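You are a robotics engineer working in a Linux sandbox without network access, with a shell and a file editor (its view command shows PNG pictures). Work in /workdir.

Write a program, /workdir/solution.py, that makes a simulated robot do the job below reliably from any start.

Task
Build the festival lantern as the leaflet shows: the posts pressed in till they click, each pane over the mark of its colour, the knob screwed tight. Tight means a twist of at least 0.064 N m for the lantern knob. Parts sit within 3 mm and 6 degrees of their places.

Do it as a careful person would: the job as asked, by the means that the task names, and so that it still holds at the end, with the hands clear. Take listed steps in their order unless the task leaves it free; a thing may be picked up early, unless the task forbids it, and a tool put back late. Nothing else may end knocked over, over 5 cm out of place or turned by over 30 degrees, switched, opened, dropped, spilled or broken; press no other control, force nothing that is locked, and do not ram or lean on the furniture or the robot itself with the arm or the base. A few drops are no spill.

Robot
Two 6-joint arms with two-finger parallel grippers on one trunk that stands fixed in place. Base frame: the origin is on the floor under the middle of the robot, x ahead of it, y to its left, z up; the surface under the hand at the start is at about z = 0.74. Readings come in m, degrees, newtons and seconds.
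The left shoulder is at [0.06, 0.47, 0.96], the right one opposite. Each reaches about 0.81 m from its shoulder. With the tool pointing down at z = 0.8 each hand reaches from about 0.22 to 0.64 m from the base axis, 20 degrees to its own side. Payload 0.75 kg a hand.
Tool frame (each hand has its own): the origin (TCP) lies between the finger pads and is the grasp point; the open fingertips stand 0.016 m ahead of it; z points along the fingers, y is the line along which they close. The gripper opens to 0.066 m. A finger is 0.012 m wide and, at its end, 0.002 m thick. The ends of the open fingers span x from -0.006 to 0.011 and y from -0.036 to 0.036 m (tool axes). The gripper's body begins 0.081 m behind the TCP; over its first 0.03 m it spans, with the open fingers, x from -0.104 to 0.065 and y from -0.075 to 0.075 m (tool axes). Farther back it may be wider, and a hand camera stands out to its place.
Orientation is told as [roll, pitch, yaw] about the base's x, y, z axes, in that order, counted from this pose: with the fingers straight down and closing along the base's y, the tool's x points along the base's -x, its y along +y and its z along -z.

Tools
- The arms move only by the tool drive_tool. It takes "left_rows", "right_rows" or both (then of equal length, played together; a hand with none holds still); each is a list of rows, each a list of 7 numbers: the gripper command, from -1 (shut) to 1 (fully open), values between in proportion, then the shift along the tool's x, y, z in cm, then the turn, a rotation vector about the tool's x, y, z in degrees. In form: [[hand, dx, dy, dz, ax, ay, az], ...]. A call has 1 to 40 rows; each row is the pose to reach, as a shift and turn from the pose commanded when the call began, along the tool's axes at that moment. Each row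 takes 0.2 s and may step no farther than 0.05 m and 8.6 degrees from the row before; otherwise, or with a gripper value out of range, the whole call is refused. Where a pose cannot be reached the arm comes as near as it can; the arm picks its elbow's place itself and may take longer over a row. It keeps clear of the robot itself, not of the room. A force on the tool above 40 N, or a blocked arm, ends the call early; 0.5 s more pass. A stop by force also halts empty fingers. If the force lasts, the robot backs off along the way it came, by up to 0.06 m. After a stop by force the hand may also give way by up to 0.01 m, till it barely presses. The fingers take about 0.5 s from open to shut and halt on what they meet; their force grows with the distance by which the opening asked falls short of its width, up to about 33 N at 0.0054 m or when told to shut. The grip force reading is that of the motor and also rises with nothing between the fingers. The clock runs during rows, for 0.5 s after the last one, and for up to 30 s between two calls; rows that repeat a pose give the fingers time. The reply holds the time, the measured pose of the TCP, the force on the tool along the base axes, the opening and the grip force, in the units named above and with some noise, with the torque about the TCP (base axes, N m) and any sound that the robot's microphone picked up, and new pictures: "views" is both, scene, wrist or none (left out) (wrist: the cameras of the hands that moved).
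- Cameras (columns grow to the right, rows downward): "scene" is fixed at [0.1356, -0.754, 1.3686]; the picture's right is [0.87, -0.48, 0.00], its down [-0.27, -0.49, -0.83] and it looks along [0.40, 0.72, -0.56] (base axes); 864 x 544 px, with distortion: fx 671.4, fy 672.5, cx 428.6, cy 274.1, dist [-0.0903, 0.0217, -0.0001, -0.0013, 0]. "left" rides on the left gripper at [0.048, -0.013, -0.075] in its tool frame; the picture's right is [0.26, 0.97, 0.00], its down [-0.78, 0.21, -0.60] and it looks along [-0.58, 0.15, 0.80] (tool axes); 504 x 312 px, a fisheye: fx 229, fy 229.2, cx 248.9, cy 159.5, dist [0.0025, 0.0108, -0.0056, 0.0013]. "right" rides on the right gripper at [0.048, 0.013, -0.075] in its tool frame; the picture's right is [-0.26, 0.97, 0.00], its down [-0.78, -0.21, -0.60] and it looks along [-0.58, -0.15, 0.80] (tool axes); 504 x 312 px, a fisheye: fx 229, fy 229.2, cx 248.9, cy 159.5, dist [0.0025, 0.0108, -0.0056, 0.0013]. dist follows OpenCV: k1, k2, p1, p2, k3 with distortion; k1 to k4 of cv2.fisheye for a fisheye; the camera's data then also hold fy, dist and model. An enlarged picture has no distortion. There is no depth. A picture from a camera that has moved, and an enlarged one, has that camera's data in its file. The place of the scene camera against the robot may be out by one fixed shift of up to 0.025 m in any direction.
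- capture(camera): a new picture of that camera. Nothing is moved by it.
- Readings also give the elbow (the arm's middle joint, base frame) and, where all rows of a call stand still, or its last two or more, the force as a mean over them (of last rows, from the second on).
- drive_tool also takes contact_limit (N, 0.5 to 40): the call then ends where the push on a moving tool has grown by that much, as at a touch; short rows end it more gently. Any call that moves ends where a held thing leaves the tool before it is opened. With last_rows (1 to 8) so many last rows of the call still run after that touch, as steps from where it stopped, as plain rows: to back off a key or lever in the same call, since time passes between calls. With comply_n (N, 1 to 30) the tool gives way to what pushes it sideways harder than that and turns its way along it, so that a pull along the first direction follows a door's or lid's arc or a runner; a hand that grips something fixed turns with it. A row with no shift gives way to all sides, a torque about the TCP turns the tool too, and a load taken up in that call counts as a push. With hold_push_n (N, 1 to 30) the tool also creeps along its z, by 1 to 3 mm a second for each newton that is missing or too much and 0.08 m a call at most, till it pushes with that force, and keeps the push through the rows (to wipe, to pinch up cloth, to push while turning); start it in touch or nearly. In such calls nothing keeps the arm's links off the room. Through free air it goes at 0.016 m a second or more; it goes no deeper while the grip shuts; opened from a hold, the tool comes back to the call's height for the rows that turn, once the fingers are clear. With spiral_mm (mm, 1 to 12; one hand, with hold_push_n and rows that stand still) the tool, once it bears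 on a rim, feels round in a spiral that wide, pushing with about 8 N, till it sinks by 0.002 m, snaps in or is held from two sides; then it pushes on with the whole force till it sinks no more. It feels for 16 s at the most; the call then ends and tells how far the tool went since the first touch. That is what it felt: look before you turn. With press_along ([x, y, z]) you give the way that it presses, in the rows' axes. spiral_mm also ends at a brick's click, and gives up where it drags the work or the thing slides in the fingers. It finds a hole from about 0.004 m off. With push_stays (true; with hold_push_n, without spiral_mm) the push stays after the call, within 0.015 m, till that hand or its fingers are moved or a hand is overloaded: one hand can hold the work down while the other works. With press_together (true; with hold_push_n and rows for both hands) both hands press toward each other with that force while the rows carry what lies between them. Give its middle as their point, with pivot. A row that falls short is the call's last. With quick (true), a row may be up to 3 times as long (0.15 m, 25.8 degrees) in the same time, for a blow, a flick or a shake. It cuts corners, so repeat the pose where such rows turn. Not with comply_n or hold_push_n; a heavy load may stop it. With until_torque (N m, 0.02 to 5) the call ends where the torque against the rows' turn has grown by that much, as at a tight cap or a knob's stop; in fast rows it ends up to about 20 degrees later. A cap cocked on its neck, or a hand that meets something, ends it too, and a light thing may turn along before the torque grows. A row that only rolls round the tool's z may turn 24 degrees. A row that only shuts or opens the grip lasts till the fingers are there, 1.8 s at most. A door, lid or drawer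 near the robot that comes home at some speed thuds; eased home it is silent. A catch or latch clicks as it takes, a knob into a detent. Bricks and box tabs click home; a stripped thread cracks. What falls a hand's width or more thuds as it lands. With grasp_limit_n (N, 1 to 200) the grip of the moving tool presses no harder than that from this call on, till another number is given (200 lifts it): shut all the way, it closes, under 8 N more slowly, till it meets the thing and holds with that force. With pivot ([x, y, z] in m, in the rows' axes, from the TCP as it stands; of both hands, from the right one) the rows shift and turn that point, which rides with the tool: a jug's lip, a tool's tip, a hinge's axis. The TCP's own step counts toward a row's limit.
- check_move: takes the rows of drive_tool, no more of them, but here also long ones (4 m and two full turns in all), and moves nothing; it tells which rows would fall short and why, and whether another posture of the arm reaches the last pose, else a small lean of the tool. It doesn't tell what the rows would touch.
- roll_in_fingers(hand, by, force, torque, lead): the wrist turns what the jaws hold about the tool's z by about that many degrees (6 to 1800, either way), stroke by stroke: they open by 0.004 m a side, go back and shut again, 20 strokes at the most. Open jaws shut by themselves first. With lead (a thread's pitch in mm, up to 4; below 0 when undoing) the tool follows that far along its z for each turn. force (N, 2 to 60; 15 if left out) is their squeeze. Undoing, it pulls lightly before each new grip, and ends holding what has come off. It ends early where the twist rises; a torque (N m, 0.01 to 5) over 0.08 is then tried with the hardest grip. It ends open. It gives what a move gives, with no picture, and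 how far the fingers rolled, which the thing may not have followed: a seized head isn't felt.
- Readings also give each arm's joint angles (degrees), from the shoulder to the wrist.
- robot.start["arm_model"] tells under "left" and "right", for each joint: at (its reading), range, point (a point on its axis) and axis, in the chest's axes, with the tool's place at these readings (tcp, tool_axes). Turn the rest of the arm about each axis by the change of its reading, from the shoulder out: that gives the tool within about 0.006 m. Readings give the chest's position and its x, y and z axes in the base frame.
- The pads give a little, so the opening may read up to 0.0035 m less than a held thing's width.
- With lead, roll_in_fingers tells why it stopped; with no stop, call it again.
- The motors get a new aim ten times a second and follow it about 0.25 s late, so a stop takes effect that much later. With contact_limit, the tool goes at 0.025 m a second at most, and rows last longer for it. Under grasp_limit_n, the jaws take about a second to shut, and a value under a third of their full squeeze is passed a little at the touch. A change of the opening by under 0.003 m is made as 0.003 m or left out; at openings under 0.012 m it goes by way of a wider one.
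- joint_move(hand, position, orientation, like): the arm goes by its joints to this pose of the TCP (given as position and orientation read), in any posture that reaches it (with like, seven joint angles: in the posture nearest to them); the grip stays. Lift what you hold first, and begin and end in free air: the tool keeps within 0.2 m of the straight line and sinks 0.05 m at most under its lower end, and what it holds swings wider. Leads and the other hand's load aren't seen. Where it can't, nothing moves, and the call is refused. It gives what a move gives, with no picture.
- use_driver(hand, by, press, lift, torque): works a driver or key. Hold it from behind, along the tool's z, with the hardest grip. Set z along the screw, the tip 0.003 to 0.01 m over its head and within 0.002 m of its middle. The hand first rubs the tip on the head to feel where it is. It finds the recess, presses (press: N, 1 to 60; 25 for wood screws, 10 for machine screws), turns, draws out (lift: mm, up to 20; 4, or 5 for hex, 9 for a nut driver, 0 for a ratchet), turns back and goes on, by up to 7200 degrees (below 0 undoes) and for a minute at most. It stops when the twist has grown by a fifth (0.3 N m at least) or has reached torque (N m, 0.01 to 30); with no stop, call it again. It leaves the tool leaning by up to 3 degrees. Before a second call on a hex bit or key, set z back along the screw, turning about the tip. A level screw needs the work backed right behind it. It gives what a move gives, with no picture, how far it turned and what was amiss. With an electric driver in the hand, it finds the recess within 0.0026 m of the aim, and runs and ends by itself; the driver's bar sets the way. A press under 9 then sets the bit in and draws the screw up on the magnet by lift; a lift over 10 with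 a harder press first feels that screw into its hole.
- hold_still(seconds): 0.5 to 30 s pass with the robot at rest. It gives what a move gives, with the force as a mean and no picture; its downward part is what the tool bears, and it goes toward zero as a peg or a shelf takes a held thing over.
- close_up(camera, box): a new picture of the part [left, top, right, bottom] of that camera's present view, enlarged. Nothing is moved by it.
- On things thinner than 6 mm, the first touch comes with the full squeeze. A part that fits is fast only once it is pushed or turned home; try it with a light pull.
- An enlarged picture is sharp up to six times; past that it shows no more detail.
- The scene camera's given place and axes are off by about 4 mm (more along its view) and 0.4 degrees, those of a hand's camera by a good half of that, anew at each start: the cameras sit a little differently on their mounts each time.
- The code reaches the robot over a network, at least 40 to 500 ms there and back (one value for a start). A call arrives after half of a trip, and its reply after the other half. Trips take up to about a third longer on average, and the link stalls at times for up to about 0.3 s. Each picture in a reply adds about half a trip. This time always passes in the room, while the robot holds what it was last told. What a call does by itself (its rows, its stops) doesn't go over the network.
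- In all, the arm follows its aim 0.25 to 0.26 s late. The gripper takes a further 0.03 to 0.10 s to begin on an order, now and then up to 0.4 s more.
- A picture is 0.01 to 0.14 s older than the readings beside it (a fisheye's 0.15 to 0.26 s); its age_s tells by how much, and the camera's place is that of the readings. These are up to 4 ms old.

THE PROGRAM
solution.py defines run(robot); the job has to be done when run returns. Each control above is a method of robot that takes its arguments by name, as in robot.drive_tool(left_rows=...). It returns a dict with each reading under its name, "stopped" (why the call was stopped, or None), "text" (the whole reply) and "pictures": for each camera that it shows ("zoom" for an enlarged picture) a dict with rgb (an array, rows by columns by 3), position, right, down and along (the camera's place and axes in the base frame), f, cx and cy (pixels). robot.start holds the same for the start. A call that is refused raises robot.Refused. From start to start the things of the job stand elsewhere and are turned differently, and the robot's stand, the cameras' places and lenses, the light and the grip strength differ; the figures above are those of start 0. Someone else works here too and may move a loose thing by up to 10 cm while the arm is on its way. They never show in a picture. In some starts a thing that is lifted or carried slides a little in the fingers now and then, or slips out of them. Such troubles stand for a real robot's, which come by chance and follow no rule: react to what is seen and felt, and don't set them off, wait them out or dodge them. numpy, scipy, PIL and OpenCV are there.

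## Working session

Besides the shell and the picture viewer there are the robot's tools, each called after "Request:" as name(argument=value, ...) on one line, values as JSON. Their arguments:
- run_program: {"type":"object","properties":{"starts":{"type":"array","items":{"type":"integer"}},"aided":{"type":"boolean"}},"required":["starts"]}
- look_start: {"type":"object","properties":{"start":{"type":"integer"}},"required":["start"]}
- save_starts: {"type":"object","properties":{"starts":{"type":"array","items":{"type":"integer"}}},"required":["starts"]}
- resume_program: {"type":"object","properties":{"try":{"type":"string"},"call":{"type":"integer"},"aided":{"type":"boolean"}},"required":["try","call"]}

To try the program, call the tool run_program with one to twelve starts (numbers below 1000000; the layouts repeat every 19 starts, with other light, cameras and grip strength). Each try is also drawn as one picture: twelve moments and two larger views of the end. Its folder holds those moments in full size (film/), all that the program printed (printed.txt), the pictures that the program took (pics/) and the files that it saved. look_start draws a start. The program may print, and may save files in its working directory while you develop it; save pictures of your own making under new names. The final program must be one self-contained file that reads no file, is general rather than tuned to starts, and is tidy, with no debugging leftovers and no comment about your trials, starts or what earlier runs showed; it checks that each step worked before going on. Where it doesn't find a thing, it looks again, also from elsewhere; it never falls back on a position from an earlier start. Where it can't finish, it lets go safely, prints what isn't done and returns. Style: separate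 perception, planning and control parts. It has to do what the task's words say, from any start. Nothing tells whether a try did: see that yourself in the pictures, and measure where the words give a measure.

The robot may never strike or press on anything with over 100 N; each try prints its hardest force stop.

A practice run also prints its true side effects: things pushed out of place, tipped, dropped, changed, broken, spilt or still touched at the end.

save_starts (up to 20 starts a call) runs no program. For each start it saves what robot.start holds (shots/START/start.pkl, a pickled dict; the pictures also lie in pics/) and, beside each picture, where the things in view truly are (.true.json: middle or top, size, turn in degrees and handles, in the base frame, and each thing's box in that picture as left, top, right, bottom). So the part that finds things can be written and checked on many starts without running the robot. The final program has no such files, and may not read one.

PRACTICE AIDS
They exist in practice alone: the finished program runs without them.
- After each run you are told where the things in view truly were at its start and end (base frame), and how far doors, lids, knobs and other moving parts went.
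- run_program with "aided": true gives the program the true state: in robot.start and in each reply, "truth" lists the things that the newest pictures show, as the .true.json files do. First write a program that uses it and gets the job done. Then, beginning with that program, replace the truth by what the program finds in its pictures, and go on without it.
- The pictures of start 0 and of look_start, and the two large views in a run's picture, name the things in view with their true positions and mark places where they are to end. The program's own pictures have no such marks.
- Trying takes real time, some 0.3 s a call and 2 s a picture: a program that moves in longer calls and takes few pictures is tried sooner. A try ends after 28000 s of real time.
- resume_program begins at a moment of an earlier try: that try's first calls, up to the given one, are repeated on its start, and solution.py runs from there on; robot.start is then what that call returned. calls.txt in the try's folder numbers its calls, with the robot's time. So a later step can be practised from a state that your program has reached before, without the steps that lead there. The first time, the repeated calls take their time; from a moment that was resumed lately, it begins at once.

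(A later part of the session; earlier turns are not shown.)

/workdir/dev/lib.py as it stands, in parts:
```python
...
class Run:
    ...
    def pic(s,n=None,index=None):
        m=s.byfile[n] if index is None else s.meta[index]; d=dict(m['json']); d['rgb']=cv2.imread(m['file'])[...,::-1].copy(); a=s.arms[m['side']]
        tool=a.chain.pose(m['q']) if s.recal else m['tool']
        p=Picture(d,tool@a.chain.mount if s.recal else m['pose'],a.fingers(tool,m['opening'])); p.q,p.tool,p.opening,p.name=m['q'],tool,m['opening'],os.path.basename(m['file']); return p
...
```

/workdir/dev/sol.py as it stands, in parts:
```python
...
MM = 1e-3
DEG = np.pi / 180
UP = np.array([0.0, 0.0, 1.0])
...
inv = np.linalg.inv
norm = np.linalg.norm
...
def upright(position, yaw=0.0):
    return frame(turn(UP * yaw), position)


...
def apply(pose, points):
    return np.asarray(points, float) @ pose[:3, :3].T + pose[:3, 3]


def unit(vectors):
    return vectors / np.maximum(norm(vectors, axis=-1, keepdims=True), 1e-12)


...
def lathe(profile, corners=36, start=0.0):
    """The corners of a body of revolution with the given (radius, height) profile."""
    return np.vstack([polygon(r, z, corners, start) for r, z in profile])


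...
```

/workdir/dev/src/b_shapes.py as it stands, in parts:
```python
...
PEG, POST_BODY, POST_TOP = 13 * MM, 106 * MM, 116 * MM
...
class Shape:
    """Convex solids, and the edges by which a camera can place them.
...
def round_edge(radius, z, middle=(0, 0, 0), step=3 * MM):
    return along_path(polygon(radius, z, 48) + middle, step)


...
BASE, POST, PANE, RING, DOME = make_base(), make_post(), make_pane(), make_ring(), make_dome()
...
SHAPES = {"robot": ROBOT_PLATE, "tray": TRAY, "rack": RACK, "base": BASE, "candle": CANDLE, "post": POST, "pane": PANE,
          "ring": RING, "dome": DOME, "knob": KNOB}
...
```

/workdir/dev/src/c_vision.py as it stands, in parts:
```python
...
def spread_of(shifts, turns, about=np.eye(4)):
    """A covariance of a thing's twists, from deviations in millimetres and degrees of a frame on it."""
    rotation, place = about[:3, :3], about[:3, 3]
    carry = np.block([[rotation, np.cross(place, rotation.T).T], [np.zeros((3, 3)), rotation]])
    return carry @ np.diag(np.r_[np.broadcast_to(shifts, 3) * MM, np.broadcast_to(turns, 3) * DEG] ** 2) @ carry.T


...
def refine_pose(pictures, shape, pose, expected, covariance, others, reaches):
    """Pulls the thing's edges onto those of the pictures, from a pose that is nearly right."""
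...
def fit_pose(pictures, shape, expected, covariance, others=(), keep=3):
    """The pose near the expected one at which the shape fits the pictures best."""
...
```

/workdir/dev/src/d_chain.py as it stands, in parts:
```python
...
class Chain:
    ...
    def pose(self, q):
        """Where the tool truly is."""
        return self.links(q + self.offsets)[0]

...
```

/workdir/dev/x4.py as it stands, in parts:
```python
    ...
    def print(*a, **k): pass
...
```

Request:
run_program(starts=[104,111,101,112,113,114], aided=true)

```text
start 104: the program ran to its end; ended at 704 s after 403 calls; force stops 0; side effects: none; picture: runs/020_start104/film.png
truly, at the start (base frame, m): lantern base middle [0.282, -0.071, 0.751], turned 20.0 degrees; electric candle middle [0.483, -0.266, 0.769], turned 124.0 degrees; pink lantern pane middle [0.361, 0.22, 0.796], turned -92.0 degrees; orange lantern pane middle [0.223, 0.225, 0.796], turned -92.0 degrees; teal lantern pane middle [0.407, 0.218, 0.796], turned -92.0 degrees; pink lantern pane middle [0.453, 0.216, 0.796], turned -92.0 degrees; orange lantern pane middle [0.315, 0.222, 0.796], turned -92.0 degrees; teal lantern pane middle [0.269, 0.224, 0.796], turned -92.0 degrees; lantern crown ring middle [0.262, -0.39, 0.757], turned -90.0 degrees; lantern dome middle [0.398, -0.39, 0.776], turned -90.0 degrees; lantern post middle [0.218, 0.105, 0.81], turned -92.0 degrees; lantern post middle [0.264, 0.104, 0.81], turned -92.0 degrees; lantern post middle [0.31, 0.102, 0.81], turned -92.0 degrees; lantern post middle [0.356, 0.1, 0.81], turned -92.0 degrees; lantern post middle [0.402, 0.098, 0.81], turned -92.0 degrees; lantern post middle [0.448, 0.096, 0.81], turned -92.0 degrees
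truly, at the end (base frame, m): lantern base middle [0.274, -0.046, 0.751], turned 12.0 degrees; electric candle middle [0.274, -0.046, 0.783], turned 156.0 degrees; pink lantern pane middle [0.314, -0.011, 0.814], turned -48.0 degrees; orange lantern pane middle [0.264, 0.007, 0.814], turned -168.0 degrees; teal lantern pane middle [0.407, 0.218, 0.796], turned -92.0 degrees; pink lantern pane middle [0.453, 0.216, 0.796], turned -92.0 degrees; orange lantern pane middle [0.315, 0.222, 0.796], turned -92.0 degrees; teal lantern pane middle [0.223, -0.029, 0.814], turned -108.0 degrees; lantern crown ring middle [0.262, -0.39, 0.757], turned -90.0 degrees; lantern dome middle [0.398, -0.39, 0.776], turned -90.0 degrees; lantern post middle [0.315, -0.093, 0.813], turned -168.0 degrees; lantern post middle [0.255, -0.105, 0.813], turned -168.0 degrees; lantern post middle [0.335, -0.034, 0.813], turned -169.0 degrees; lantern post middle [0.213, -0.059, 0.813], turned -166.0 degrees; lantern post middle [0.294, 0.012, 0.813], turned -171.0 degrees; lantern post middle [0.233, 0.0, 0.813], turned -109.0 degrees

  File "solution.py", line 1579, in find_base
    raise Trouble("cannot find the base")
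<run_path>.Trouble: cannot find the base

left to do 9 ['382:stopped in row 9 (right hand): the held thing left the tool; the commanded pose is now the measured one', '403:cannot find the base']
real 1584 s pics 103 cpu 139

start 111: the program ran to its end; ended at 768 s after 403 calls; force stops 0; side effects: none; picture: runs/020_start111/film.png
truly, at the start (base frame, m): lantern base middle [0.274, -0.092, 0.751], turned 178.0 degrees; electric candle middle [0.484, -0.224, 0.769], turned -169.0 degrees; pink lantern pane middle [0.37, 0.288, 0.796], turned -95.0 degrees; orange lantern pane middle [0.232, 0.3, 0.796], turned -95.0 degrees; teal lantern pane middle [0.416, 0.284, 0.796], turned -95.0 degrees; pink lantern pane middle [0.461, 0.28, 0.796], turned -95.0 degrees; orange lantern pane middle [0.324, 0.292, 0.796], turned -95.0 degrees; teal lantern pane middle [0.278, 0.296, 0.796], turned -95.0 degrees; lantern crown ring middle [0.262, -0.34, 0.757], turned -90.0 degrees; lantern dome middle [0.333, -0.512, 0.772], turned 87.0 degrees; lantern post middle [0.222, 0.181, 0.81], turned -95.0 degrees; lantern post middle [0.268, 0.177, 0.81], turned -95.0 degrees; lantern post middle [0.314, 0.173, 0.81], turned -95.0 degrees; lantern post middle [0.359, 0.169, 0.81], turned -95.0 degrees; lantern post middle [0.405, 0.165, 0.81], turned -95.0 degrees; lantern post middle [0.451, 0.161, 0.81], turned -95.0 degrees
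truly, at the end (base frame, m): lantern base middle [0.283, -0.023, 0.751], turned -179.0 degrees; electric candle middle [0.283, -0.023, 0.783], turned -167.0 degrees; pink lantern pane middle [0.329, 0.005, 0.814], turned -59.0 degrees; orange lantern pane middle [0.282, 0.031, 0.814], turned 1.0 degrees; teal lantern pane middle [0.416, 0.284, 0.796], turned -95.0 degrees; pink lantern pane middle [0.462, 0.28, 0.796], turned -95.0 degrees; orange lantern pane middle [0.324, 0.292, 0.796], turned -95.0 degrees; teal lantern pane middle [0.236, 0.002, 0.814], turned -119.0 degrees; lantern crown ring middle [0.262, -0.34, 0.757], turned -90.0 degrees; lantern dome middle [0.333, -0.512, 0.772], turned 87.0 degrees; lantern post middle [0.315, -0.076, 0.813], turned -179.0 degrees; lantern post middle [0.253, -0.078, 0.813], turned -178.0 degrees; lantern post middle [0.345, -0.022, 0.813], turned 180.0 degrees; lantern post middle [0.221, -0.024, 0.813], turned -178.0 degrees; lantern post middle [0.313, 0.031, 0.813], turned -179.0 degrees; lantern post middle [0.251, 0.03, 0.813], turned -179.0 degrees

  File "solution.py", line 1579, in find_base
    raise Trouble("cannot find the base")
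<run_path>.Trouble: cannot find the base

left to do 9 ['369:stopped in row 10 (right hand): the held thing left the tool; the commanded pose is now the measured one', '382:stopped in row 11 (right hand): the held thing left the tool; the commanded pose is now the measured one', '403:cannot find the base']
real 1646 s pics 107 cpu 145

start 101: the program ran to its end; ended at 1132 s after 550 calls; force stops 0; side effects: lantern pane2 is still touched; picture: runs/020_start101/film.png
truly, at the start (base frame, m): lantern base middle [0.387, -0.153, 0.751], turned 13.0 degrees; electric candle middle [0.604, -0.514, 0.769], turned -167.0 degrees; pink lantern pane middle [0.4, 0.188, 0.796], turned -85.0 degrees; orange lantern pane middle [0.263, 0.175, 0.796], turned -85.0 degrees; teal lantern pane middle [0.446, 0.193, 0.796], turned -85.0 degrees; pink lantern pane middle [0.492, 0.197, 0.796], turned -85.0 degrees; orange lantern pane middle [0.354, 0.184, 0.796], turned -85.0 degrees; teal lantern pane middle [0.309, 0.18, 0.796], turned -85.0 degrees; lantern crown ring middle [0.312, -0.44, 0.757], turned -90.0 degrees; lantern dome middle [0.448, -0.44, 0.776], turned -90.0 degrees; lantern post middle [0.274, 0.056, 0.81], turned -85.0 degrees; lantern post middle [0.32, 0.06, 0.81], turned -85.0 degrees; lantern post middle [0.366, 0.064, 0.81], turned -85.0 degrees; lantern post middle [0.411, 0.069, 0.81], turned -85.0 degrees; lantern post middle [0.457, 0.073, 0.81], turned -85.0 degrees; lantern post middle [0.503, 0.077, 0.81], turned -85.0 degrees
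truly, at the end (base frame, m): lantern base middle [0.293, -0.088, 0.751], turned 1.0 degrees; electric candle middle [0.293, -0.088, 0.783], turned -167.0 degrees; pink lantern pane middle [0.339, -0.06, 0.814], turned -59.0 degrees; orange lantern pane middle [0.293, -0.034, 0.814], turned -179.0 degrees; teal lantern pane middle [0.446, 0.192, 0.796], turned -85.0 degrees; pink lantern pane middle [0.492, 0.197, 0.796], turned -85.0 degrees; orange lantern pane middle [0.355, 0.184, 0.796], turned -85.0 degrees; teal lantern pane middle [0.246, -0.062, 0.814], turned -120.0 degrees; lantern crown ring middle [0.312, -0.44, 0.757], turned -90.0 degrees; lantern dome middle [0.448, -0.44, 0.776], turned -90.0 degrees; lantern post middle [0.325, -0.141, 0.813], turned -119.0 degrees; lantern post middle [0.263, -0.142, 0.813], turned -120.0 degrees; lantern post middle [0.355, -0.087, 0.813], turned -179.0 degrees; lantern post middle [0.231, -0.089, 0.813], turned -178.0 degrees; lantern post middle [0.324, -0.034, 0.813], turned -179.0 degrees; lantern post middle [0.262, -0.035, 0.813], turned -118.0 degrees
topped)
<run_path>.Upset: stopped in row 7 (right hand): the held thing left the tool; the commanded pose is now the measured one

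left to do 9 ['498:stopped in row 10 (right hand): the held thing left the tool; the commanded pose is now the measured one', '511:stopped in row 12 (right hand): the held thing left the tool; the commanded pose is now the measured one', '524:stopped in row 9 (right hand): the held thing left the tool; the commanded pose is now the measured one', '536:stopped in row 8 (right hand): the held thing left the tool; the commanded pose is now the measured one', '550:stopped in row 7 (right hand): the held thing left the tool; the commanded pose is now the measured one']
real 2519 s pics 130 cpu 175

start 112: the program ran to its end; ended at 852 s after 445 calls; force stops 0; side effects: none; picture: runs/020_start112/film.png
truly, at the start (base frame, m): lantern base middle [0.355, -0.099, 0.751], turned 87.0 degrees; electric candle middle [0.397, -0.257, 0.773], turned -108.0 degrees; pink lantern pane middle [0.361, 0.26, 0.796], turned -95.0 degrees; orange lantern pane middle [0.224, 0.271, 0.796], turned -95.0 degrees; teal lantern pane middle [0.407, 0.257, 0.796], turned -95.0 degrees; pink lantern pane middle [0.453, 0.253, 0.796], turned -95.0 degrees; orange lantern pane middle [0.315, 0.264, 0.796], turned -95.0 degrees; teal lantern pane middle [0.27, 0.268, 0.796], turned -95.0 degrees; lantern crown ring middle [0.262, -0.34, 0.757], turned -90.0 degrees; lantern dome middle [0.411, -0.365, 0.777], turned 117.0 degrees; lantern post middle [0.214, 0.152, 0.81], turned -95.0 degrees; lantern post middle [0.26, 0.148, 0.81], turned -95.0 degrees; lantern post middle [0.306, 0.144, 0.81], turned -95.0 degrees; lantern post middle [0.352, 0.141, 0.81], turned -95.0 degrees; lantern post middle [0.397, 0.137, 0.81], turned -95.0 degrees; lantern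 post middle [0.443, 0.133, 0.81], turned -95.0 degrees
truly, at the end (base frame, m): lantern base middle [0.329, -0.009, 0.751], turned 2.0 degrees; electric candle middle [0.329, -0.009, 0.783], turned -67.0 degrees; pink lantern pane middle [0.373, 0.02, 0.814], turned -58.0 degrees; orange lantern pane middle [0.326, 0.045, 0.814], turned -178.0 degrees; teal lantern pane middle [0.407, 0.256, 0.796], turned -95.0 degrees; pink lantern pane middle [0.453, 0.253, 0.796], turned -95.0 degrees; orange lantern pane middle [0.316, 0.264, 0.796], turned -95.0 degrees; teal lantern pane middle [0.281, 0.016, 0.814], turned -118.0 degrees; lantern crown ring middle [0.262, -0.34, 0.757], turned -90.0 degrees; lantern dome middle [0.411, -0.365, 0.777], turned 117.0 degrees; lantern post middle [0.3, -0.064, 0.813], turned 180.0 degrees; lantern post middle [0.362, -0.061, 0.813], turned 180.0 degrees; lantern post middle [0.267, -0.011, 0.813], turned -178.0 degrees; lantern post middle [0.391, -0.007, 0.813], turned -176.0 degrees; lantern post middle [0.296, 0.044, 0.813], turned -178.0 degrees; lantern post middle [0.357, 0.046, 0.813], turned -118.0 degrees

  File "solution.py", line 1579, in find_base
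    raise Trouble("cannot find the base")
<run_path>.Trouble: cannot find the base

left to do 9 ['424:stopped in row 20 (right hand): the held thing left the tool; the commanded pose is now the measured one', '445:cannot find the base']
real 1848 s pics 112 cpu 141

start 113: the program ran to its end; ended at 746 s after 416 calls; force stops 0; side effects: none; picture: runs/020_start113/film.png
truly, at the start (base frame, m): lantern base middle [0.366, -0.164, 0.751], turned -58.0 degrees; electric candle middle [0.58, -0.399, 0.769], turned 96.0 degrees; pink lantern pane middle [0.388, 0.165, 0.796], turned -90.0 degrees; orange lantern pane middle [0.25, 0.165, 0.796], turned -90.0 degrees; teal lantern pane middle [0.434, 0.165, 0.796], turned -90.0 degrees; pink lantern pane middle [0.48, 0.165, 0.796], turned -90.0 degrees; orange lantern pane middle [0.342, 0.165, 0.796], turned -90.0 degrees; teal lantern pane middle [0.296, 0.165, 0.796], turned -90.0 degrees; lantern crown ring middle [0.312, -0.44, 0.757], turned -90.0 degrees; lantern dome middle [0.448, -0.44, 0.776], turned -90.0 degrees; lantern post middle [0.25, 0.045, 0.81], turned -90.0 degrees; lantern post middle [0.296, 0.045, 0.81], turned -90.0 degrees; lantern post middle [0.342, 0.045, 0.81], turned -90.0 degrees; lantern post middle [0.388, 0.045, 0.81], turned -90.0 degrees; lantern post middle [0.434, 0.045, 0.81], turned -90.0 degrees; lantern post middle [0.48, 0.045, 0.81], turned -90.0 degrees
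truly, at the end (base frame, m): lantern base middle [0.293, -0.087, 0.751], turned 1.0 degrees; electric candle middle [0.293, -0.087, 0.783], turned 136.0 degrees; pink lantern pane middle [0.339, -0.06, 0.814], turned -59.0 degrees; orange lantern pane middle [0.293, -0.033, 0.814], turned -179.0 degrees; teal lantern pane middle [0.434, 0.165, 0.796], turned -90.0 degrees; pink lantern pane middle [0.48, 0.165, 0.796], turned -90.0 degrees; orange lantern pane middle [0.342, 0.165, 0.796], turned -90.0 degrees; teal lantern pane middle [0.246, -0.061, 0.814], turned -120.0 degrees; lantern crown ring middle [0.312, -0.44, 0.757], turned -90.0 degrees; lantern dome middle [0.448, -0.44, 0.776], turned -90.0 degrees; lantern post middle [0.325, -0.141, 0.813], turned 121.0 degrees; lantern post middle [0.263, -0.141, 0.813], turned -119.0 degrees; lantern post middle [0.355, -0.087, 0.813], turned -119.0 degrees; lantern post middle [0.231, -0.088, 0.813], turned -179.0 degrees; lantern post middle [0.324, -0.033, 0.813], turned 179.0 degrees; lantern post middle [0.262, -0.034, 0.813], turned -118.0 degrees

  File "solution.py", line 1579, in find_base
    raise Trouble("cannot find the base")
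<run_path>.Trouble: cannot find the base

left to do 9 ['395:stopped in row 16 (right hand): the held thing left the tool; the commanded pose is now the measured one', '416:cannot find the base']
real 1657 s pics 107 cpu 140

start 114: the program ran to its end; ended at 404 s after 200 calls; force stops 0; side effects: lantern post2 is still touched; picture: runs/020_start114/film.png
truly, at the start (base frame, m): lantern base middle [0.466, 0.046, 0.751], turned -140.0 degrees; electric candle middle [0.555, -0.152, 0.773], turned -90.0 degrees; pink lantern pane middle [0.514, 0.369, 0.796], turned -92.0 degrees; orange lantern pane middle [0.376, 0.373, 0.796], turned -92.0 degrees; teal lantern pane middle [0.56, 0.367, 0.796], turned -92.0 degrees; pink lantern pane middle [0.606, 0.366, 0.796], turned -92.0 degrees; orange lantern pane middle [0.468, 0.37, 0.796], turned -92.0 degrees; teal lantern pane middle [0.422, 0.371, 0.796], turned -92.0 degrees; lantern crown ring middle [0.412, -0.24, 0.757], turned -90.0 degrees; lantern dome middle [0.556, -0.291, 0.776], turned 67.0 degrees; lantern post middle [0.373, 0.253, 0.81], turned -92.0 degrees; lantern post middle [0.419, 0.251, 0.81], turned -92.0 degrees; lantern post middle [0.465, 0.25, 0.81], turned -92.0 degrees; lantern post middle [0.511, 0.249, 0.81], turned -92.0 degrees; lantern post middle [0.557, 0.247, 0.81], turned -92.0 degrees; lantern post middle [0.603, 0.246, 0.81], turned -92.0 degrees
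truly, at the end (base frame, m): lantern base middle [0.339, -0.026, 0.751], turned -150.0 degrees; electric candle middle [0.339, -0.026, 0.783], turned -59.0 degrees; pink lantern pane middle [0.514, 0.368, 0.796], turned -92.0 degrees; orange lantern pane middle [0.376, 0.372, 0.796], turned -92.0 degrees; teal lantern pane middle [0.56, 0.367, 0.796], turned -92.0 degrees; pink lantern pane middle [0.606, 0.366, 0.796], turned -92.0 degrees; orange lantern pane middle [0.468, 0.37, 0.796], turned -92.0 degrees; teal lantern pane middle [0.422, 0.371, 0.796], turned -92.0 degrees; lantern crown ring middle [0.412, -0.24, 0.757], turned -90.0 degrees; lantern dome middle [0.556, -0.291, 0.776], turned 67.0 degrees; lantern post middle [0.339, -0.088, 0.813], turned -150.0 degrees; lantern post middle [0.397, -0.06, 0.841], turned -149.0 degrees; lantern post middle [0.465, 0.25, 0.81], turned -92.0 degrees; lantern post middle [0.511, 0.249, 0.81], turned -92.0 degrees; lantern post middle [0.557, 0.247, 0.81], turned -92.0 degrees; lantern post middle [0.603, 0.246, 0.81], turned -92.0 degrees
lution.py", line 1859, in mount
    raise Trouble(f"the {thing.kind} does not go in")
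<run_path>.Trouble: the post does not go in

left to do 22 ['200:the post does not go in']
real 868 s pics 65 cpu 83
```

```bash
cd /workdir; for s in 101 104; do awk '/> turn_lantern/{f=1} f' runs/020_start$s/trace.txt | grep -v "creep" | sed -E 's/ +/ /g' | cut -c1-150 | head -22; done; awk '/> turn_lantern/{f=1} f' runs/019_start110/trace.txt | sed -E 's/ +/ /g' | cut -c1-150 | head -18
```

```text
 486 975 > turn_lantern
 486 975 > haul 0.0170 0.0340
 486 975 > park left
 487 982 go [ 358.6 518.6 1042.3] [-11. -10. 105. 1. 87. 0.]
 487 982 > grasp right base 0.0340 0.0400
 488 990 go [238. -43.8 913.7] [ 69. 25. 84. -1. 69. -45.]
 489 990 fit#143 base pic 489 share 0.71 n 1049 [ 0.8 0.1 -0.1 -0.3 -0.2 -0. ] at [287.5 -84.1 761.2]
 495 1003 settle miss 1.83 calls 4 wl -0.11 q [ 69. 27. 86. -2. 64. -44.]
 496 1006 sink [ 0.2 4. 10.2] F [-1.2 -3.1 15.3]
 497 1007 move_fingers op 16.6 f 25
 498 1011 ! drive_tool stopped in row 10 (right hand): the held thing left the tool; the commanded pose is now the measured one {}
 498 1011 RAISE Upset stopped in row 10 (right hand): the held thing left the tool; the commanded pose is now the measured one
 498 1011 > take_stock
 501 1016 go [ 237.9 -167.3 949.9] [ 61. -4. 117. -1. 55. -2.]
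 502 1016 fit#144 base pic 502 share 0.70 n 1413 [ 4.6 2.8 -0.9 0.3 -0. -5.9] at [292.1 -81.3 760.4]
 502 1016 > turn_lantern
 502 1016 > haul 0.0170 0.0340
 502 1016 > grasp right base 0.0340 0.0400
 503 1023 go [247.6 -37.2 912.4] [ 68. 27. 81. -1. 70. -39.]
 504 1023 fit#145 base pic 504 share 0.70 n 1044 [-0.2 -0.2 0.7 -0.3 -0.1 -0. ] at [291.9 -81.5 761. ]
 508 1034 settle miss 0.77 calls 2 wl -0.16 q [ 68. 29. 84. -2. 65. -39.]
 509 1036 sink [ 1.4 2.9 10.2] F [-3.3 -6.3 18.3]
 373 637 > turn_lantern
 373 637 > haul 0.0170 0.0340
 373 637 > park left
 374 644 go [ 356.9 519.3 1042.2] [ -9. -10. 105. 1. 85. 1.]
 374 644 > grasp right base 0.0340 0.0400
 375 648 go [236.6 -7.2 916.4] [ 68. 31. 73. 1. 78. -46.]
 376 648 fit#111 base pic 376 share 0.67 n 1005 [ 0.1 0.4 -0.2 0.2 -0.1 0. ] at [287.1 -42.9 761.3]
 379 655 settle miss 0.49 calls 1 wl -0.13 q [ 69. 33. 76. 1. 73. -46.]
 380 657 sink [ 1. 3.5 11.2] F [-3.6 -8. 17. ]
 381 658 move_fingers op 16.3 f 33
 382 661 ! drive_tool stopped in row 9 (right hand): the held thing left the tool; the commanded pose is now the measured one {}
 382 661 RAISE Upset stopped in row 9 (right hand): the held thing left the tool; the commanded pose is now the measured one
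 382 661 > take_stock
 385 666 go [ 238.6 -127.3 948.3] [ 61. 2. 109. 1. 61. -2.]
 386 666 fit#112 base pic 386 share 0.39 n 709 [-1.8 -0.2 -0.1 0.1 -0. -0.5] at [285.3 -43.1 761.2]
 387 666 fit#113 base pic 387 share 0.51 n 151 [-2. 0.4 0.6 0.2 0.6 0.2] at [277. -44.6 762.6]
 388 672 go [ 298.3 -154.9 974.5] [ 52. 3. 103. 1. 67. -2.]
 389 672 fit#114 base pic 389 share 0.50 n 132 [-1.8 0.5 -0.6 0. -0.1 0.1] at [277.2 -44.5 761.4]
 390 676 go [ 282.5 -281.1 982.3] [ 39. -18. 124. 1. 65. -2.]
 391 676 fit#115 base pic 391 share 0.26 n 49 [ 0.8 0.5 7.6 -1. 1.4 1.1] at [ 678.8 -539.5 769.6]
 392 680 go [346.8 -58.1 981.7] [54. 22. 75. 1. 75. -2.]
 393 680 fit#116 base pic 393 share 0.21 n 63 [-2. 0.5 16.2 1.9 0.6 -0.3] at [358. -5.5 778.2]
 320 625 > turn_lantern
 320 625 > haul 0.0170 0.0340
 320 625 > park left
 321 631 go [ 358. 521.9 1043.7] [-11. -11. 105. 4. 86. 3.]
 321 631 > grasp right base 0.0340 0.0400
 322 638 go [380.9 -48.2 918.5] [ 52. 39. 59. 3. 83. -65.]
 323 638 fit#95 base pic 323 share 0.71 n 577 [-0.1 -1.8 -1.2 0.5 -0.4 0.3] at [328.4 -17.4 760.5]
 324 642 creep 4 miss [ 0.3 1.1 1. -0. -0.2 -0.3] F [0.1 0.2 1.3] op 34.3
 325 644 creep 4 miss [-0.4 0.5 -0.8 -0.1 -0.1 0.2] F [-0.4 0.3 1.3] op 34.3
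 326 645 settle miss 0.66 calls 1 wl -0.25 q [ 52. 40. 65. 3. 76. -65.]
 327 647 sink [-1.2 0. -0.6] F [-2.8 -1.1 1.5]
 328 649 move_fingers op 16.6 f 26
 330 660 creep 46 miss [-2.5 0.5 -0. -0.1 0.2 1.2] F [-3.6 -5.5 1. ] op 16.8
 333 664 move_fingers op 33.8 f 0
 334 666 creep 6 miss [ 0.2 0. 0.6 -0.1 0. -0.1] F [ 0.9 1.6 -1.9] op 33.8
 335 666 fit#96 base pic 335 share 0.74 n 586 [ 2.8 6.2 0.5 -0. 0.4 5.3] at [329.1 -10. 761. ]
 335 666 CKPT turning the lantern
 335 666 > set_pane
```

```bash
cd /workdir && python3 - <<'E'
import sys; sys.path.insert(0,'dev')
E
cd dev; python3 m14.py 020 | cut -c1-130; grep -h "bear_down\|press " ../runs/020_start104/trace.txt | sed -E 's/ +/ /g' | cut -c1-110 | head -40
```

```text
101 53 base [-1.5 -3.7  0.7] tl 0.1 rel rad -1.6 tan -0.4 z 0.6 sh 0.86 settle ('1.34', '10') sink [ 0.1 -0.   4.6] h 12.1
101 56 base [-1.9 -3.9  0.5] tl 0.1 rel rad -1.4 tan -0.8 z 0.3 sh 0.84 settle ('0.26', '2') sink [-1.   2.  -0.9] h 6.6
101 62 base [-1.3 -4.   0. ] tl 0.8 rel rad -2.5 tan -1.2 z 0.9 sh 0.86 settle ('0.58', '1') sink [ 0.8 -1.2  6.1] h 13.6
101 65 base [-1.4 -3.9 -0.4] tl 1.0 rel rad -3.1 tan -0.5 z 1.6 sh 0.88 settle ('0.60', '3') sink [ 1.  -0.9  6.7] h 14.2
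101 68 base [-1.6 -4.  -0.1] tl 1.0 rel rad -2.6 tan -0.8 z 1.3 sh 0.86 settle ('0.42', '2') sink [-0.4  0.1  5.9] h 13.4
101 71 base [-1.7 -3.9 -0.2] tl 1.0 rel rad -3.0 tan -0.7 z 1.3 sh 0.86 settle ('0.20', '5') sink [ 0.4 -0.7  6.6] h 14.1
101 74 base [-1.6 -4.2 -0.2] tl 1.0 rel rad -2.7 tan -1.1 z 1.0 sh 0.85 settle ('0.53', '5') sink [-0.6  1.2  1.8] h 9.3
101 83 base [-1.4 -3.2  0.6] tl 0.1 rel rad -0.2 tan -0.5 z 0.5 sh 0.89 settle ('0.33', '4') sink [ 1.3 -0.7  6.1] h 13.6
101 86 base [-1.5 -3.3  0.6] tl 0.1 rel rad -0.6 tan 0.1 z 0.5 sh 0.89 settle ('0.75', '6') sink [-0.6  2.   0.3] h 7.8
101 92 base [-1.6 -3.8  0.7] tl 0.1 rel rad -2.4 tan -0.6 z 0.5 sh 0.90 settle ('0.16', '2') sink [-0.6  2.4 -1.4] h 6.1
101 101 base [-1.2 -4.   0.8] tl 0.3 rel rad -1.3 tan 0.2 z 0.9 sh 0.86 settle ('0.27', '2') sink [0.8 0.4 5.7] h 13.2
101 104 base [-1.3 -3.8  0.9] tl 0.3 rel rad -1.1 tan 0.6 z 0.6 sh 0.86 settle ('0.43', '7') sink [ 0.4 -0.7  5.3] h 12.8
101 107 base [-1.2 -3.7  0.8] tl 0.3 rel rad -1.9 tan 0.8 z 0.2 sh 0.85 settle ('0.30', '5') sink [ 1.  -0.8  6.3] h 13.8
101 110 base [-1.3 -3.8  0.8] tl 0.3 rel rad -1.3 tan -0.1 z 0.7 sh 0.84 settle ('0.53', '3') sink [0.3 1.3 0.8] h 8.3
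101 119 base [-1.3 -3.3  0.5] tl 0.3 rel rad -1.7 tan 0.6 z 1.3 sh 0.91 settle ('0.84', '5') sink [-0.8  1.8  0.9] h 8.4
104 48 base [3.  1.9 0.3] tl 0.1 rel rad -2.2 tan 0.3 z 0.8 sh 0.87 settle ('0.24', '9') sink [-1.7  2.5 -2.7] h 4.8
104 54 base [ 2.6  2.5 -1.4] tl 0.6 rel rad -0.5 tan 0.2 z 2.6 sh 0.83 settle ('0.45', '1') sink [-1.3  2.2 -2.1] h 5.4
104 60 base [ 2.5  1.8 -0.1] tl 0.1 rel rad -2.4 tan 0.5 z 0.7 sh 0.85 settle ('0.18', '2') sink [-1.5  2.1  0.1] h 7.6
104 69 base [ 2.9  2.7 -0.6] tl 0.1 rel rad -0.6 tan -0.3 z 1.1 sh 0.90 settle ('0.57', '1') sink [-1.1  2.1  0.2] h 7.7
104 78 base [ 2.1  2.4 -0.6] tl 0.1 rel rad -1.6 tan 0.2 z 2.2 sh 0.90 settle ('0.31', '8') sink [ 0.6 -2.3  7.3] h 14.8
104 81 base [ 2.  2. -1.] tl 0.0 rel rad -1.2 tan 0.3 z 1.6 sh 0.89 settle ('0.36', '4') sink [-0.8  1.7  0.1] h 7.6
104 90 base [ 2.5  2.4 -1. ] tl 0.1 rel rad -0.9 tan -0.2 z 2.5 sh 0.92 settle ('0.53', '1') sink [-0.9  1.3  0.7] h 8.2
111 51 base [-0.1  0.1 -0.3] tl 0.1 rel rad -1.7 tan -0.4 z 1.1 sh 0.90 settle ('0.67', '3') sink [-1.5  1.9 -2.9] h 4.6
111 57 base [-0.2  0.9 -0.7] tl 0.5 rel rad -0.7 tan -0.6 z 1.8 sh 0.88 settle ('0.22', '4') sink [-1.   1.6 -2.5] h 5.0
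111 66 base [-0.5  0.6 -0.1] tl 0.2 rel rad -0.7 tan -0.0 z 1.1 sh 0.90 settle ('0.33', '1') sink [-0.1 -0.3  2. ] h 9.5
111 75 base [-0.1  0.6 -0.7] tl 0.4 rel rad -1.1 tan -0.3 z 2.0 sh 0.92 settle ('0.28', '4') sink [-0.8  0.4  1.4] h 8.9
111 84 base [-0.4  0.4 -0.3] tl 0.1 rel rad -0.5 tan -0.3 z 0.8 sh 0.91 settle ('0.23', '3') sink [-0.9  2.  -1. ] h 6.5
111 90 base [-0.7  0.5 -0.8] tl 0.2 rel rad -1.1 tan -0.5 z 1.6 sh 0.93 settle ('0.60', '2') sink [-1.   1.2 -1.3] h 6.2
112 46 base [-8.5 -3.5  2.1] tl 0.5 rel rad -1.6 tan -0.2 z 0.6 sh 0.97 settle ('0.38', '9') sink [-1.8  2.5 -2.8] h 4.7
112 55 base [-7.9 -2.8  1.4] tl 0.6 rel rad -0.4 tan 0.0 z 0.9 sh 0.93 settle ('0.67', '4') sink [-2.1  2.1 -2.5] h 5.0
112 64 base [-8.4 -3.7  1.7] tl 0.4 rel rad -1.2 tan 0.6 z 1.8 sh 0.95 settle ('0.48', '0') sink [-0.7  2.5 -1.8] h 5.7
112 70 base [-8.6 -3.   0.2] tl 0.7 rel rad 1.2 tan 0.6 z 0.8 sh 0.92 settle ('0.56', '7') sink [ 0.3 -0.9  7.6] h 15.1
112 73 base [-8.6 -2.9  0.3] tl 0.9 rel rad 0.7 tan 0.3 z 1.5 sh 0.92 settle ('0.45', '6') sink [-2.1  2.7 -4.5] h 3.0
112 82 base [-7.7 -3.8  1.4] tl 0.5 rel rad -1.8 tan 0.3 z 1.5 sh 0.94 settle ('0.37', '2') sink [ 0.7 -0.3  5.2] h 12.7
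112 85 base [-8.7 -3.8  1.4] tl 0.5 rel rad -1.1 tan 1.1 z 0.6 sh 0.95 settle ('0.59', '1') sink [ 1.  -1.5  6.2] h 13.7
112 88 base [-8.8 -3.5  1.5] tl 0.4 rel rad -0.9 tan 1.4 z 1.1 sh 0.95 settle ('0.43', '1') sink [-1.6  0.4  1.3] h 8.8
112 97 base [-7.4 -3.3  0.6] tl 0.4 rel rad -0.5 tan 0.3 z 0.7 sh 0.95 settle ('0.59', '2') sink [-1.5  1.1  0.2] h 7.7
113 53 base [ 3.2  1.5 -1.4] tl 0.1 rel rad -2.0 tan 0.0 z 0.6 sh 0.95 settle ('0.22', '2') sink [-1.4  2.4 -2.3] h 5.2
113 62 base [ 3.2  1.6 -2.7] tl 0.6 rel rad -1.6 tan -0.3 z 2.0 sh 0.86 settle ('0.38', '2') sink [-1.5  2.7 -5.1] h 2.4
113 71 base [ 3.4  1.3 -1. ] tl 0.1 rel rad -1.5 tan 0.4 z -0.4 sh 0.86 settle ('0.43', '1') sink [0.9 0.7 4.5] h 12.0
113 80 base [ 3.1  0.9 -1.5] tl 0.0 rel rad -2.0 tan -0.8 z 0.8 sh 0.84 settle ('0.58', '4') sink [-0.5  1.4  1.3] h 8.8
113 86 base [ 2.4  1.5 -1.4] tl 0.1 rel rad -0.6 tan 0.6 z 0.6 sh 0.89 settle ('0.65', '2') sink [-0.2  1.1  0.8] h 8.3
113 95 base [ 2.3  1.5 -2. ] tl 0.3 rel rad -0.8 tan -0.1 z 1.2 sh 0.82 settle ('0.55', '0') sink [-1.1  3.6 -2.3] h 5.2
114 48 base [ 0.2 -0.8 -1.2] tl 0.2 rel rad -1.5 tan -0.3 z -0.1 sh 0.85 settle ('0.60', '1') sink [-0.   0.4  0.1] h 7.6
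114 54 base [ 0.2 -0.8 -1.4] tl 0.5 rel rad -1.3 tan -0.0 z 1.2 sh 0.85 settle ('0.69', '2') sink [ 1.5 -1.7  6.5] h 14.0
114 57 base [ 0.2 -0.8 -1.6] tl 0.8 rel rad -1.8 tan -0.4 z 1.7 sh 0.85 settle ('0.80', '5') sink [ 1.9 -0.9  6.5] h 14.0
114 60 base [ 0.3 -0.7 -1.6] tl 0.8 rel rad -2.0 tan -0.3 z 1.0 sh 0.84 settle ('0.20', '1') sink [1.1 0.2 6.4] h 13.9
114 63 base [ 0.2 -0.7 -1.3] tl 0.9 rel rad -1.2 tan -0.0 z 1.6 sh 0.84 settle ('0.61', '5') sink [1.8 0.2 5.7] h 13.2
114 66 base [ 0.4 -0.7 -1.7] tl 0.8 rel rad -2.3 tan -0.4 z 1.2 sh 0.83 settle ('0.12', '4') sink [ 1.5 -1.7  6.3] h 13.8
114 69 base [ 0.4 -0.8 -1.7] tl 0.9 rel rad -1.7 tan 0.4 z 1.0 sh 0.84 settle ('0.80', '8') sink [ 2.2 -2.7  8.9] h 16.4
 82 173 bear_down 3 at [285.9 -43. 799.8] F [-0.9 -0.7 2.6] op 36.4
 83 174 press clicks 0 calls 2
 115 224 bear_down 10 at [336.3 -80.7 855.4] F [-0.8 1.3 12.7] op 16.7
 116 225 press clicks 1 calls 2
 138 263 bear_down 10 at [ 278.7 -105.4 855.9] F [-1.1 0.3 10.4] op 16.7
 139 264 press clicks 2 calls 2
 163 304 bear_down 10 at [345. -24.1 856.5] F [ 0. -0.7 6.9] op 16.7
 164 305 press clicks 2 calls 2
 175 320 bear_down 13 at [342.3 -14.4 885.2] F [-2.3 2.2 11.4] op 6.5
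 176 322 bear_down 18 at [342.8 -15.5 884.8] F [ 1.2 -1.6 15.6] op 6.5
 177 324 bear_down 23 at [342.1 -15.1 883.8] F [ 3.5 -5.1 21.4] op 6.5
 178 324 press clicks 3 calls 4
 201 363 bear_down 10 at [230. -68.9 855. ] F [-0.9 1.2 7.7] op 16.7
 202 364 press clicks 3 calls 2
 214 380 bear_down 13 at [229.8 -66.7 886.5] F [ 1.5 -5.5 10.8] op 6.5
 215 381 press clicks 4 calls 2
 258 444 bear_down 10 at [294.4 16.1 854.4] F [ 0.7 -3.2 15.4] op 16.7
 259 445 press clicks 4 calls 2
 271 462 bear_down 13 at [294.8 18.4 884.5] F [-0.1 -0.7 11.8] op 6.5
 272 464 bear_down 18 at [294.3 18.6 884.4] F [ 0.8 -2.1 17.2] op 6.5
 273 465 bear_down 23 at [294.3 18.6 883.4] F [ 1.8 -6.5 22.4] op 6.5
 274 466 press clicks 5 calls 4
 296 502 bear_down 10 at [238.5 -9.8 855.3] F [-0.2 -0.1 10.8] op 16.7
 297 503 press clicks 6 calls 2
```

```bash
cd /workdir/dev && cat > m20.py <<'E'
from lib import *
for run in sys.argv[1:]:
    r=Run(run,recal=True)
    for n,f in enumerate(r.fits):
        if f['members'][0][0]!='base' or len(f['members'])>4: continue
        m=r.meta[f['index'][0]]
        if m['side']!='left' or 'zoom' not in m['file']: continue
        p=r.pic(index=f['index'][0]); oth=[(SHAPES[k],T) for k,T in f['others'] if k]+[(SHAPES[k],f['pose']@T) for k,T in f['members'][1:]]
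        T0=p.pose@inv(m['pose'])@f['pose']
        g=refine_pose([p],BASE,T0,T0,spread_of(10,5),oth,(1.5*MM,.8*MM,.5*MM,.5*MM)); T=g.pose
        rad=unit((T[:3,3]-r.arms['left'].chain.shoulder)*[1,1,0]); tan=np.cross(UP,rad)
        d=apply(inv(p.pose),T[:3,3]); sd=np.sqrt(np.diag(g.covariance))
        print(n,(p.q/DEG).round(),'sh %.2f'%g.share,'pos',(T[:3,3]*1e3).round(1),'tilt rad %.2f tan %.2f'%(T[:3,2]@rad/DEG,T[:3,2]@tan/DEG),'sd %.2f'%(sd[3:5].max()/DEG),'offax',(np.arctan2(d[:2],d[2])/DEG).round(),'d %.0f'%(norm(d)*1e3),'op %.0f'%(p.opening*1e3))
E
python3 m20.py 020_start101 020_start114 | cut -c1-170
```

```text
9 [63. 45. 37. -0. 88.  0.] sh 0.96 pos [ 384.6 -158.3  763. ] tilt rad -0.07 tan 0.03 sd 0.08 offax [ -1. -17.] d 334 op 66
11 [  32.   34.   68.   36.   66. -116.] sh 0.93 pos [ 385.  -158.2  762.8] tilt rad -0.04 tan -0.08 sd 0.06 offax [ -4. -15.] d 402 op 66
12 [ 67.  38.  56. -18.  65. -73.] sh 0.92 pos [ 384.5 -158.   763. ] tilt rad 0.05 tan -0.05 sd 0.10 offax [ -4. -19.] d 309 op 66
13 [ 57.   3. 116.   1.  24. -41.] sh 0.94 pos [ 385.  -157.9  762.6] tilt rad 0.02 tan -0.05 sd 0.06 offax [ -3. -17.] d 402 op 66
14 [ 93.  33.  69. -37.  66. 116.] sh 0.95 pos [ 384.7 -157.8  763.2] tilt rad -0.08 tan -0.02 sd 0.05 offax [ -2. -13.] d 421 op 66
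52 [63. 55. 37.  1. 68. -3.] sh 0.97 pos [289.5 -85.7 762.7] tilt rad 0.02 tan -0.00 sd 0.23 offax [ -5. -54.] d 184 op 17
55 [64. 56. 38.  1. 68. -3.] sh 0.96 pos [289.2 -85.9 762.5] tilt rad -0.01 tan 0.06 sd 0.21 offax [ -5. -51.] d 165 op 17
57 [64. 52. 38.  1. 72. -3.] sh 0.97 pos [289.7 -85.9 762.8] tilt rad -0.05 tan 0.05 sd 0.24 offax [ -3. -49.] d 209 op 38
61 [69. 54. 38. -0. 67.  3.] sh 0.98 pos [290.  -85.8 762.7] tilt rad -0.03 tan 0.18 sd 0.22 offax [ 25. -49.] d 189 op 17
64 [70. 54. 40. -1. 65.  3.] sh 0.97 pos [289.9 -85.7 762.4] tilt rad -0.04 tan 0.19 sd 0.19 offax [ 26. -47.] d 174 op 17
67 [70. 53. 41. -1. 65.  4.] sh 0.97 pos [289.7 -85.8 762.8] tilt rad -0.00 tan 0.20 sd 0.20 offax [ 25. -48.] d 183 op 17
70 [70. 54. 42. -1. 64.  3.] sh 0.98 pos [289.7 -85.8 762.5] tilt rad -0.02 tan 0.25 sd 0.18 offax [ 25. -47.] d 171 op 17
73 [70. 53. 41. -1. 65.  4.] sh 0.97 pos [289.8 -86.  762.6] tilt rad -0.07 tan 0.22 sd 0.20 offax [ 26. -48.] d 181 op 17
75 [70. 55. 31. -1. 74.  3.] sh 0.97 pos [289.7 -86.  763. ] tilt rad -0.01 tan 0.23 sd 0.25 offax [ 23. -50.] d 216 op 38
82 [61. 48. 47.  1. 74. -7.] sh 0.94 pos [289.6 -87.2 762.7] tilt rad -0.05 tan 0.02 sd 0.16 offax [-19. -36.] d 210 op 17
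85 [60. 49. 47.  1. 74. -7.] sh 0.95 pos [289.5 -87.3 762.6] tilt rad -0.06 tan 0.09 sd 0.15 offax [-19. -35.] d 204 op 17
87 [60. 50. 39.  1. 81. -7.] sh 0.96 pos [290.7 -88.9 762.7] tilt rad -0.08 tan 0.06 sd 0.16 offax [-17. -36.] d 234 op 38
91 [73. 48. 47. -1. 74.  6.] sh 0.97 pos [290.4 -88.9 762.8] tilt rad 0.01 tan 0.09 sd 0.13 offax [ 20. -27.] d 220 op 17
10 [46. 26. 78. -0. 65.  0.] sh 0.94 pos [466.   46.3 762.6] tilt rad 0.00 tan -0.07 sd 0.10 offax [ -1. -17.] d 272 op 66
12 [   9.   18.   95.   40.   61. -129.] sh 0.93 pos [466.4  46.7 764.1] tilt rad 0.09 tan -0.21 sd 0.06 offax [ -5. -17.] d 397 op 66
13 [ 38. -15. 136.   5.  23. -45.] sh 0.94 pos [466.4  47.3 762.5] tilt rad 0.17 tan -0.14 sd 0.06 offax [ -4. -15.] d 390 op 66
14 [ 54. -16. 136.  -5.  22.  45.] sh 0.95 pos [466.8  47.4 763.1] tilt rad -0.12 tan -0.11 sd 0.06 offax [ -3. -16.] d 388 op 66
15 [ 83.  18.  94. -40.  62. 129.] sh 0.94 pos [466.2  46.6 763. ] tilt rad -0.44 tan -0.34 sd 0.06 offax [ -4. -16.] d 385 op 66
37 [ 52.  53.  53.  -3.  73. -24.] sh 0.95 pos [465.7  46.9 761.9] tilt rad 0.14 tan -0.26 sd 0.10 offax [ 19. -14.] d 148 op 66
38 [ 66.  50.  60.  -2.  69. -20.] sh 0.94 pos [339.9 -25.  760.2] tilt rad 0.27 tan -0.30 sd 0.12 offax [ 21. -10.] d 138 op 66
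47 [65. 45. 54. -4. 57. 10.] sh 0.98 pos [339.2 -25.8 760.7] tilt rad 0.18 tan 0.14 sd 0.19 offax [ 26. -51.] d 188 op 16
49 [65. 45. 51. -4. 63. 10.] sh 0.98 pos [338.7 -26.6 760.9] tilt rad 0.18 tan 0.14 sd 0.22 offax [ 24. -49.] d 212 op 38
53 [59. 44. 57. -2. 55.  4.] sh 0.96 pos [339.1 -26.9 761. ] tilt rad -0.11 tan -0.04 sd 0.28 offax [ -2. -55.] d 183 op 16
56 [59. 45. 58. -2. 54.  4.] sh 0.96 pos [339.1 -26.9 761.1] tilt rad -0.02 tan -0.06 sd 0.26 offax [ -3. -54.] d 167 op 16
59 [59. 45. 59. -1. 53.  3.] sh 0.96 pos [339.2 -26.8 761.1] tilt rad 0.01 tan -0.04 sd 0.26 offax [ -3. -54.] d 169 op 16
62 [58. 44. 59. -1. 53.  3.] sh 0.96 pos [339.1 -26.8 761.3] tilt rad -0.08 tan -0.07 sd 0.27 offax [ -3. -55.] d 174 op 16
65 [58. 44. 59. -2. 52.  4.] sh 0.96 pos [339.2 -26.9 760.9] tilt rad -0.03 tan -0.06 sd 0.26 offax [ -3. -55.] d 173 op 16
68 [58. 45. 60. -2. 51.  3.] sh 0.96 pos [339.3 -26.9 761. ] tilt rad -0.11 tan -0.05 sd 0.26 offax [ -4. -54.] d 166 op 16
```

```bash
cd /workdir/dev && cat > m21.py <<'E'
from lib import *
def mk(z0=4,R=9.4,u=8.45,v=2.53,zt=106,zf=103.4,ut=9.1,vt=1.3,ui=5.3,vi=.7,rp=4,rt=1.8,zp=112,top=116,rc=5.8):
    section = [(ui, vi), (u, v), (R, 0)]
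    tp = [(rc, 0), (ut, vt), (R, 0)]
    rib = np.array([(a, side * b, z) for z, corners in ((z0, section), (zf, section), (zt, tp)) for a, b in corners for side in (1, -1)]) * MM
    ribs = [apply(upright((0, 0, 0), (30 + 60 * k) * DEG), rib) for k in range(6)]
    core = lathe([(rc * MM, 0), (rc * MM, zt*MM)], 6, 30 * DEG)
    peg = lathe([(4 * MM, -PEG), (5.2 * MM, 2 * MM - PEG), (5.2 * MM, 0)], 6, 30 * DEG)
    pin = lathe(np.array([(rp, zt), (rp,zp), (rt, top)])*MM, 16)
    return Shape([core, peg], ribs + [pin], [round_edge(rt*MM,top*MM,step=.5*MM)], step=1.5 * MM)
def seated():
  out=[]
  for run in ('104','111','101','112','113'):
    r=Run('020_start'+run,recal=True); T=open(r.folder+'/trace.txt').read().split('\n')
    for i,l in enumerate(T):
        if '> check_seated left post' in l:
            nb,n=[int(T[i+k].split('fit#')[1].split()[0]) for k in (1,2)]
            fb,f=r.fits[nb],r.fits[n]; p=r.pic(index=f['index'][0])
            oth=[(SHAPES[k],X) for k,X in fb['others'] if k]+[(SHAPES[k],fb['pose']@X) for k,X in fb['members'][1:]]
            B=refine_pose([p],BASE,fb['pose'],fb['pose'],spread_of(5,(.15,.15,3)),oth,(1.5*MM,.8*MM,.5*MM,.5*MM)).pose
            nom=B@inv(fb['pose'])@f['expected']
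            out.append([p,nom,[(SHAPES[k],X) for k,X in f['others'] if k],B])
  return out
if __name__=='__main__':
  rows=[]
  for p,nom,oth,B in seated():
    g=fit_pose([p],POST,nom,spread_of((1.5,1.5,1.5),(1.5,1.5,2)),oth)
    to=unit((p.eye-nom[:3,3])*[1,1,0]); tan=np.cross(UP,to); out=unit((nom[:3,3]-B[:3,3])*[1,1,0])
    d0=(g.pose[:3,3]-nom[:3,3])*1e3; d1=(apply(g.pose,(0,0,.106))-apply(nom,(0,0,.106)))*1e3
    rows.append([g.share,d0@to,d0@tan,d0[2],d1@to,d1@tan,d1@out,norm((p.eye-nom[:3,3])[:2])*1e3,(p.eye-nom[:3,3])[2]*1e3])
  rows=np.array(rows); print('share foot(to,tan,z) top(to,tan,out) eye'); print(rows[::3].round(1)); print(rows.mean(0),rows.std(0))
E
python3 m21.py
```

```text
share foot(to,tan,z) top(to,tan,out) eye
[[  0.8   1.3  -0.2   1.    0.8   0.   -0.7  67.1 225.2]
 [  0.8  -0.4  -0.1   0.6   0.    0.1  -0.1  65.7 231.9]
 [  0.7   0.5  -0.4   0.7   0.   -0.    0.   46.8 243.4]
 [  0.8   1.2  -0.2   0.7   0.5   0.   -0.4  61.1 213.5]
 [  0.8   0.8  -0.1   1.6   0.5  -0.   -0.1  42.4 232.3]
 [  0.8   0.1  -0.1   0.    0.5  -0.    0.1  42.9 226.7]
 [  0.8   0.3   0.    1.1   1.4   0.   -1.3  87.1 205.9]
 [  0.8   0.2  -0.1   1.3   0.4   0.    0.1  64.7 223.3]
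 [  0.8  -0.   -0.1  -0.7   0.    0.    0.   47.4 230.3]
 [  0.9   0.9  -0.2   1.4   0.8   0.1  -0.5  60.8 223.8]
 [  0.8   0.5  -0.2   1.2   0.1   0.6  -0.6  43.1 234. ]
 [  0.8   0.2  -0.3  -0.1   0.2  -0.4   0.1  45.  237.2]
 [  0.8  -0.1  -0.2   1.8   0.7  -0.2  -0.7  67.1 200.5]
 [  0.9   1.   -0.1   1.4   0.3   0.1   0.2  53.9 223.9]
 [  0.8  -0.2   0.3  -0.7   0.1  -0.1   0.1  40.3 224.6]]
[  0.8    0.54  -0.09   0.79   0.46  -0.01  -0.09  55.99 225.69] [ 0.04  0.56  0.37  0.77  0.4   0.27  0.49 11.69 10.58]
```

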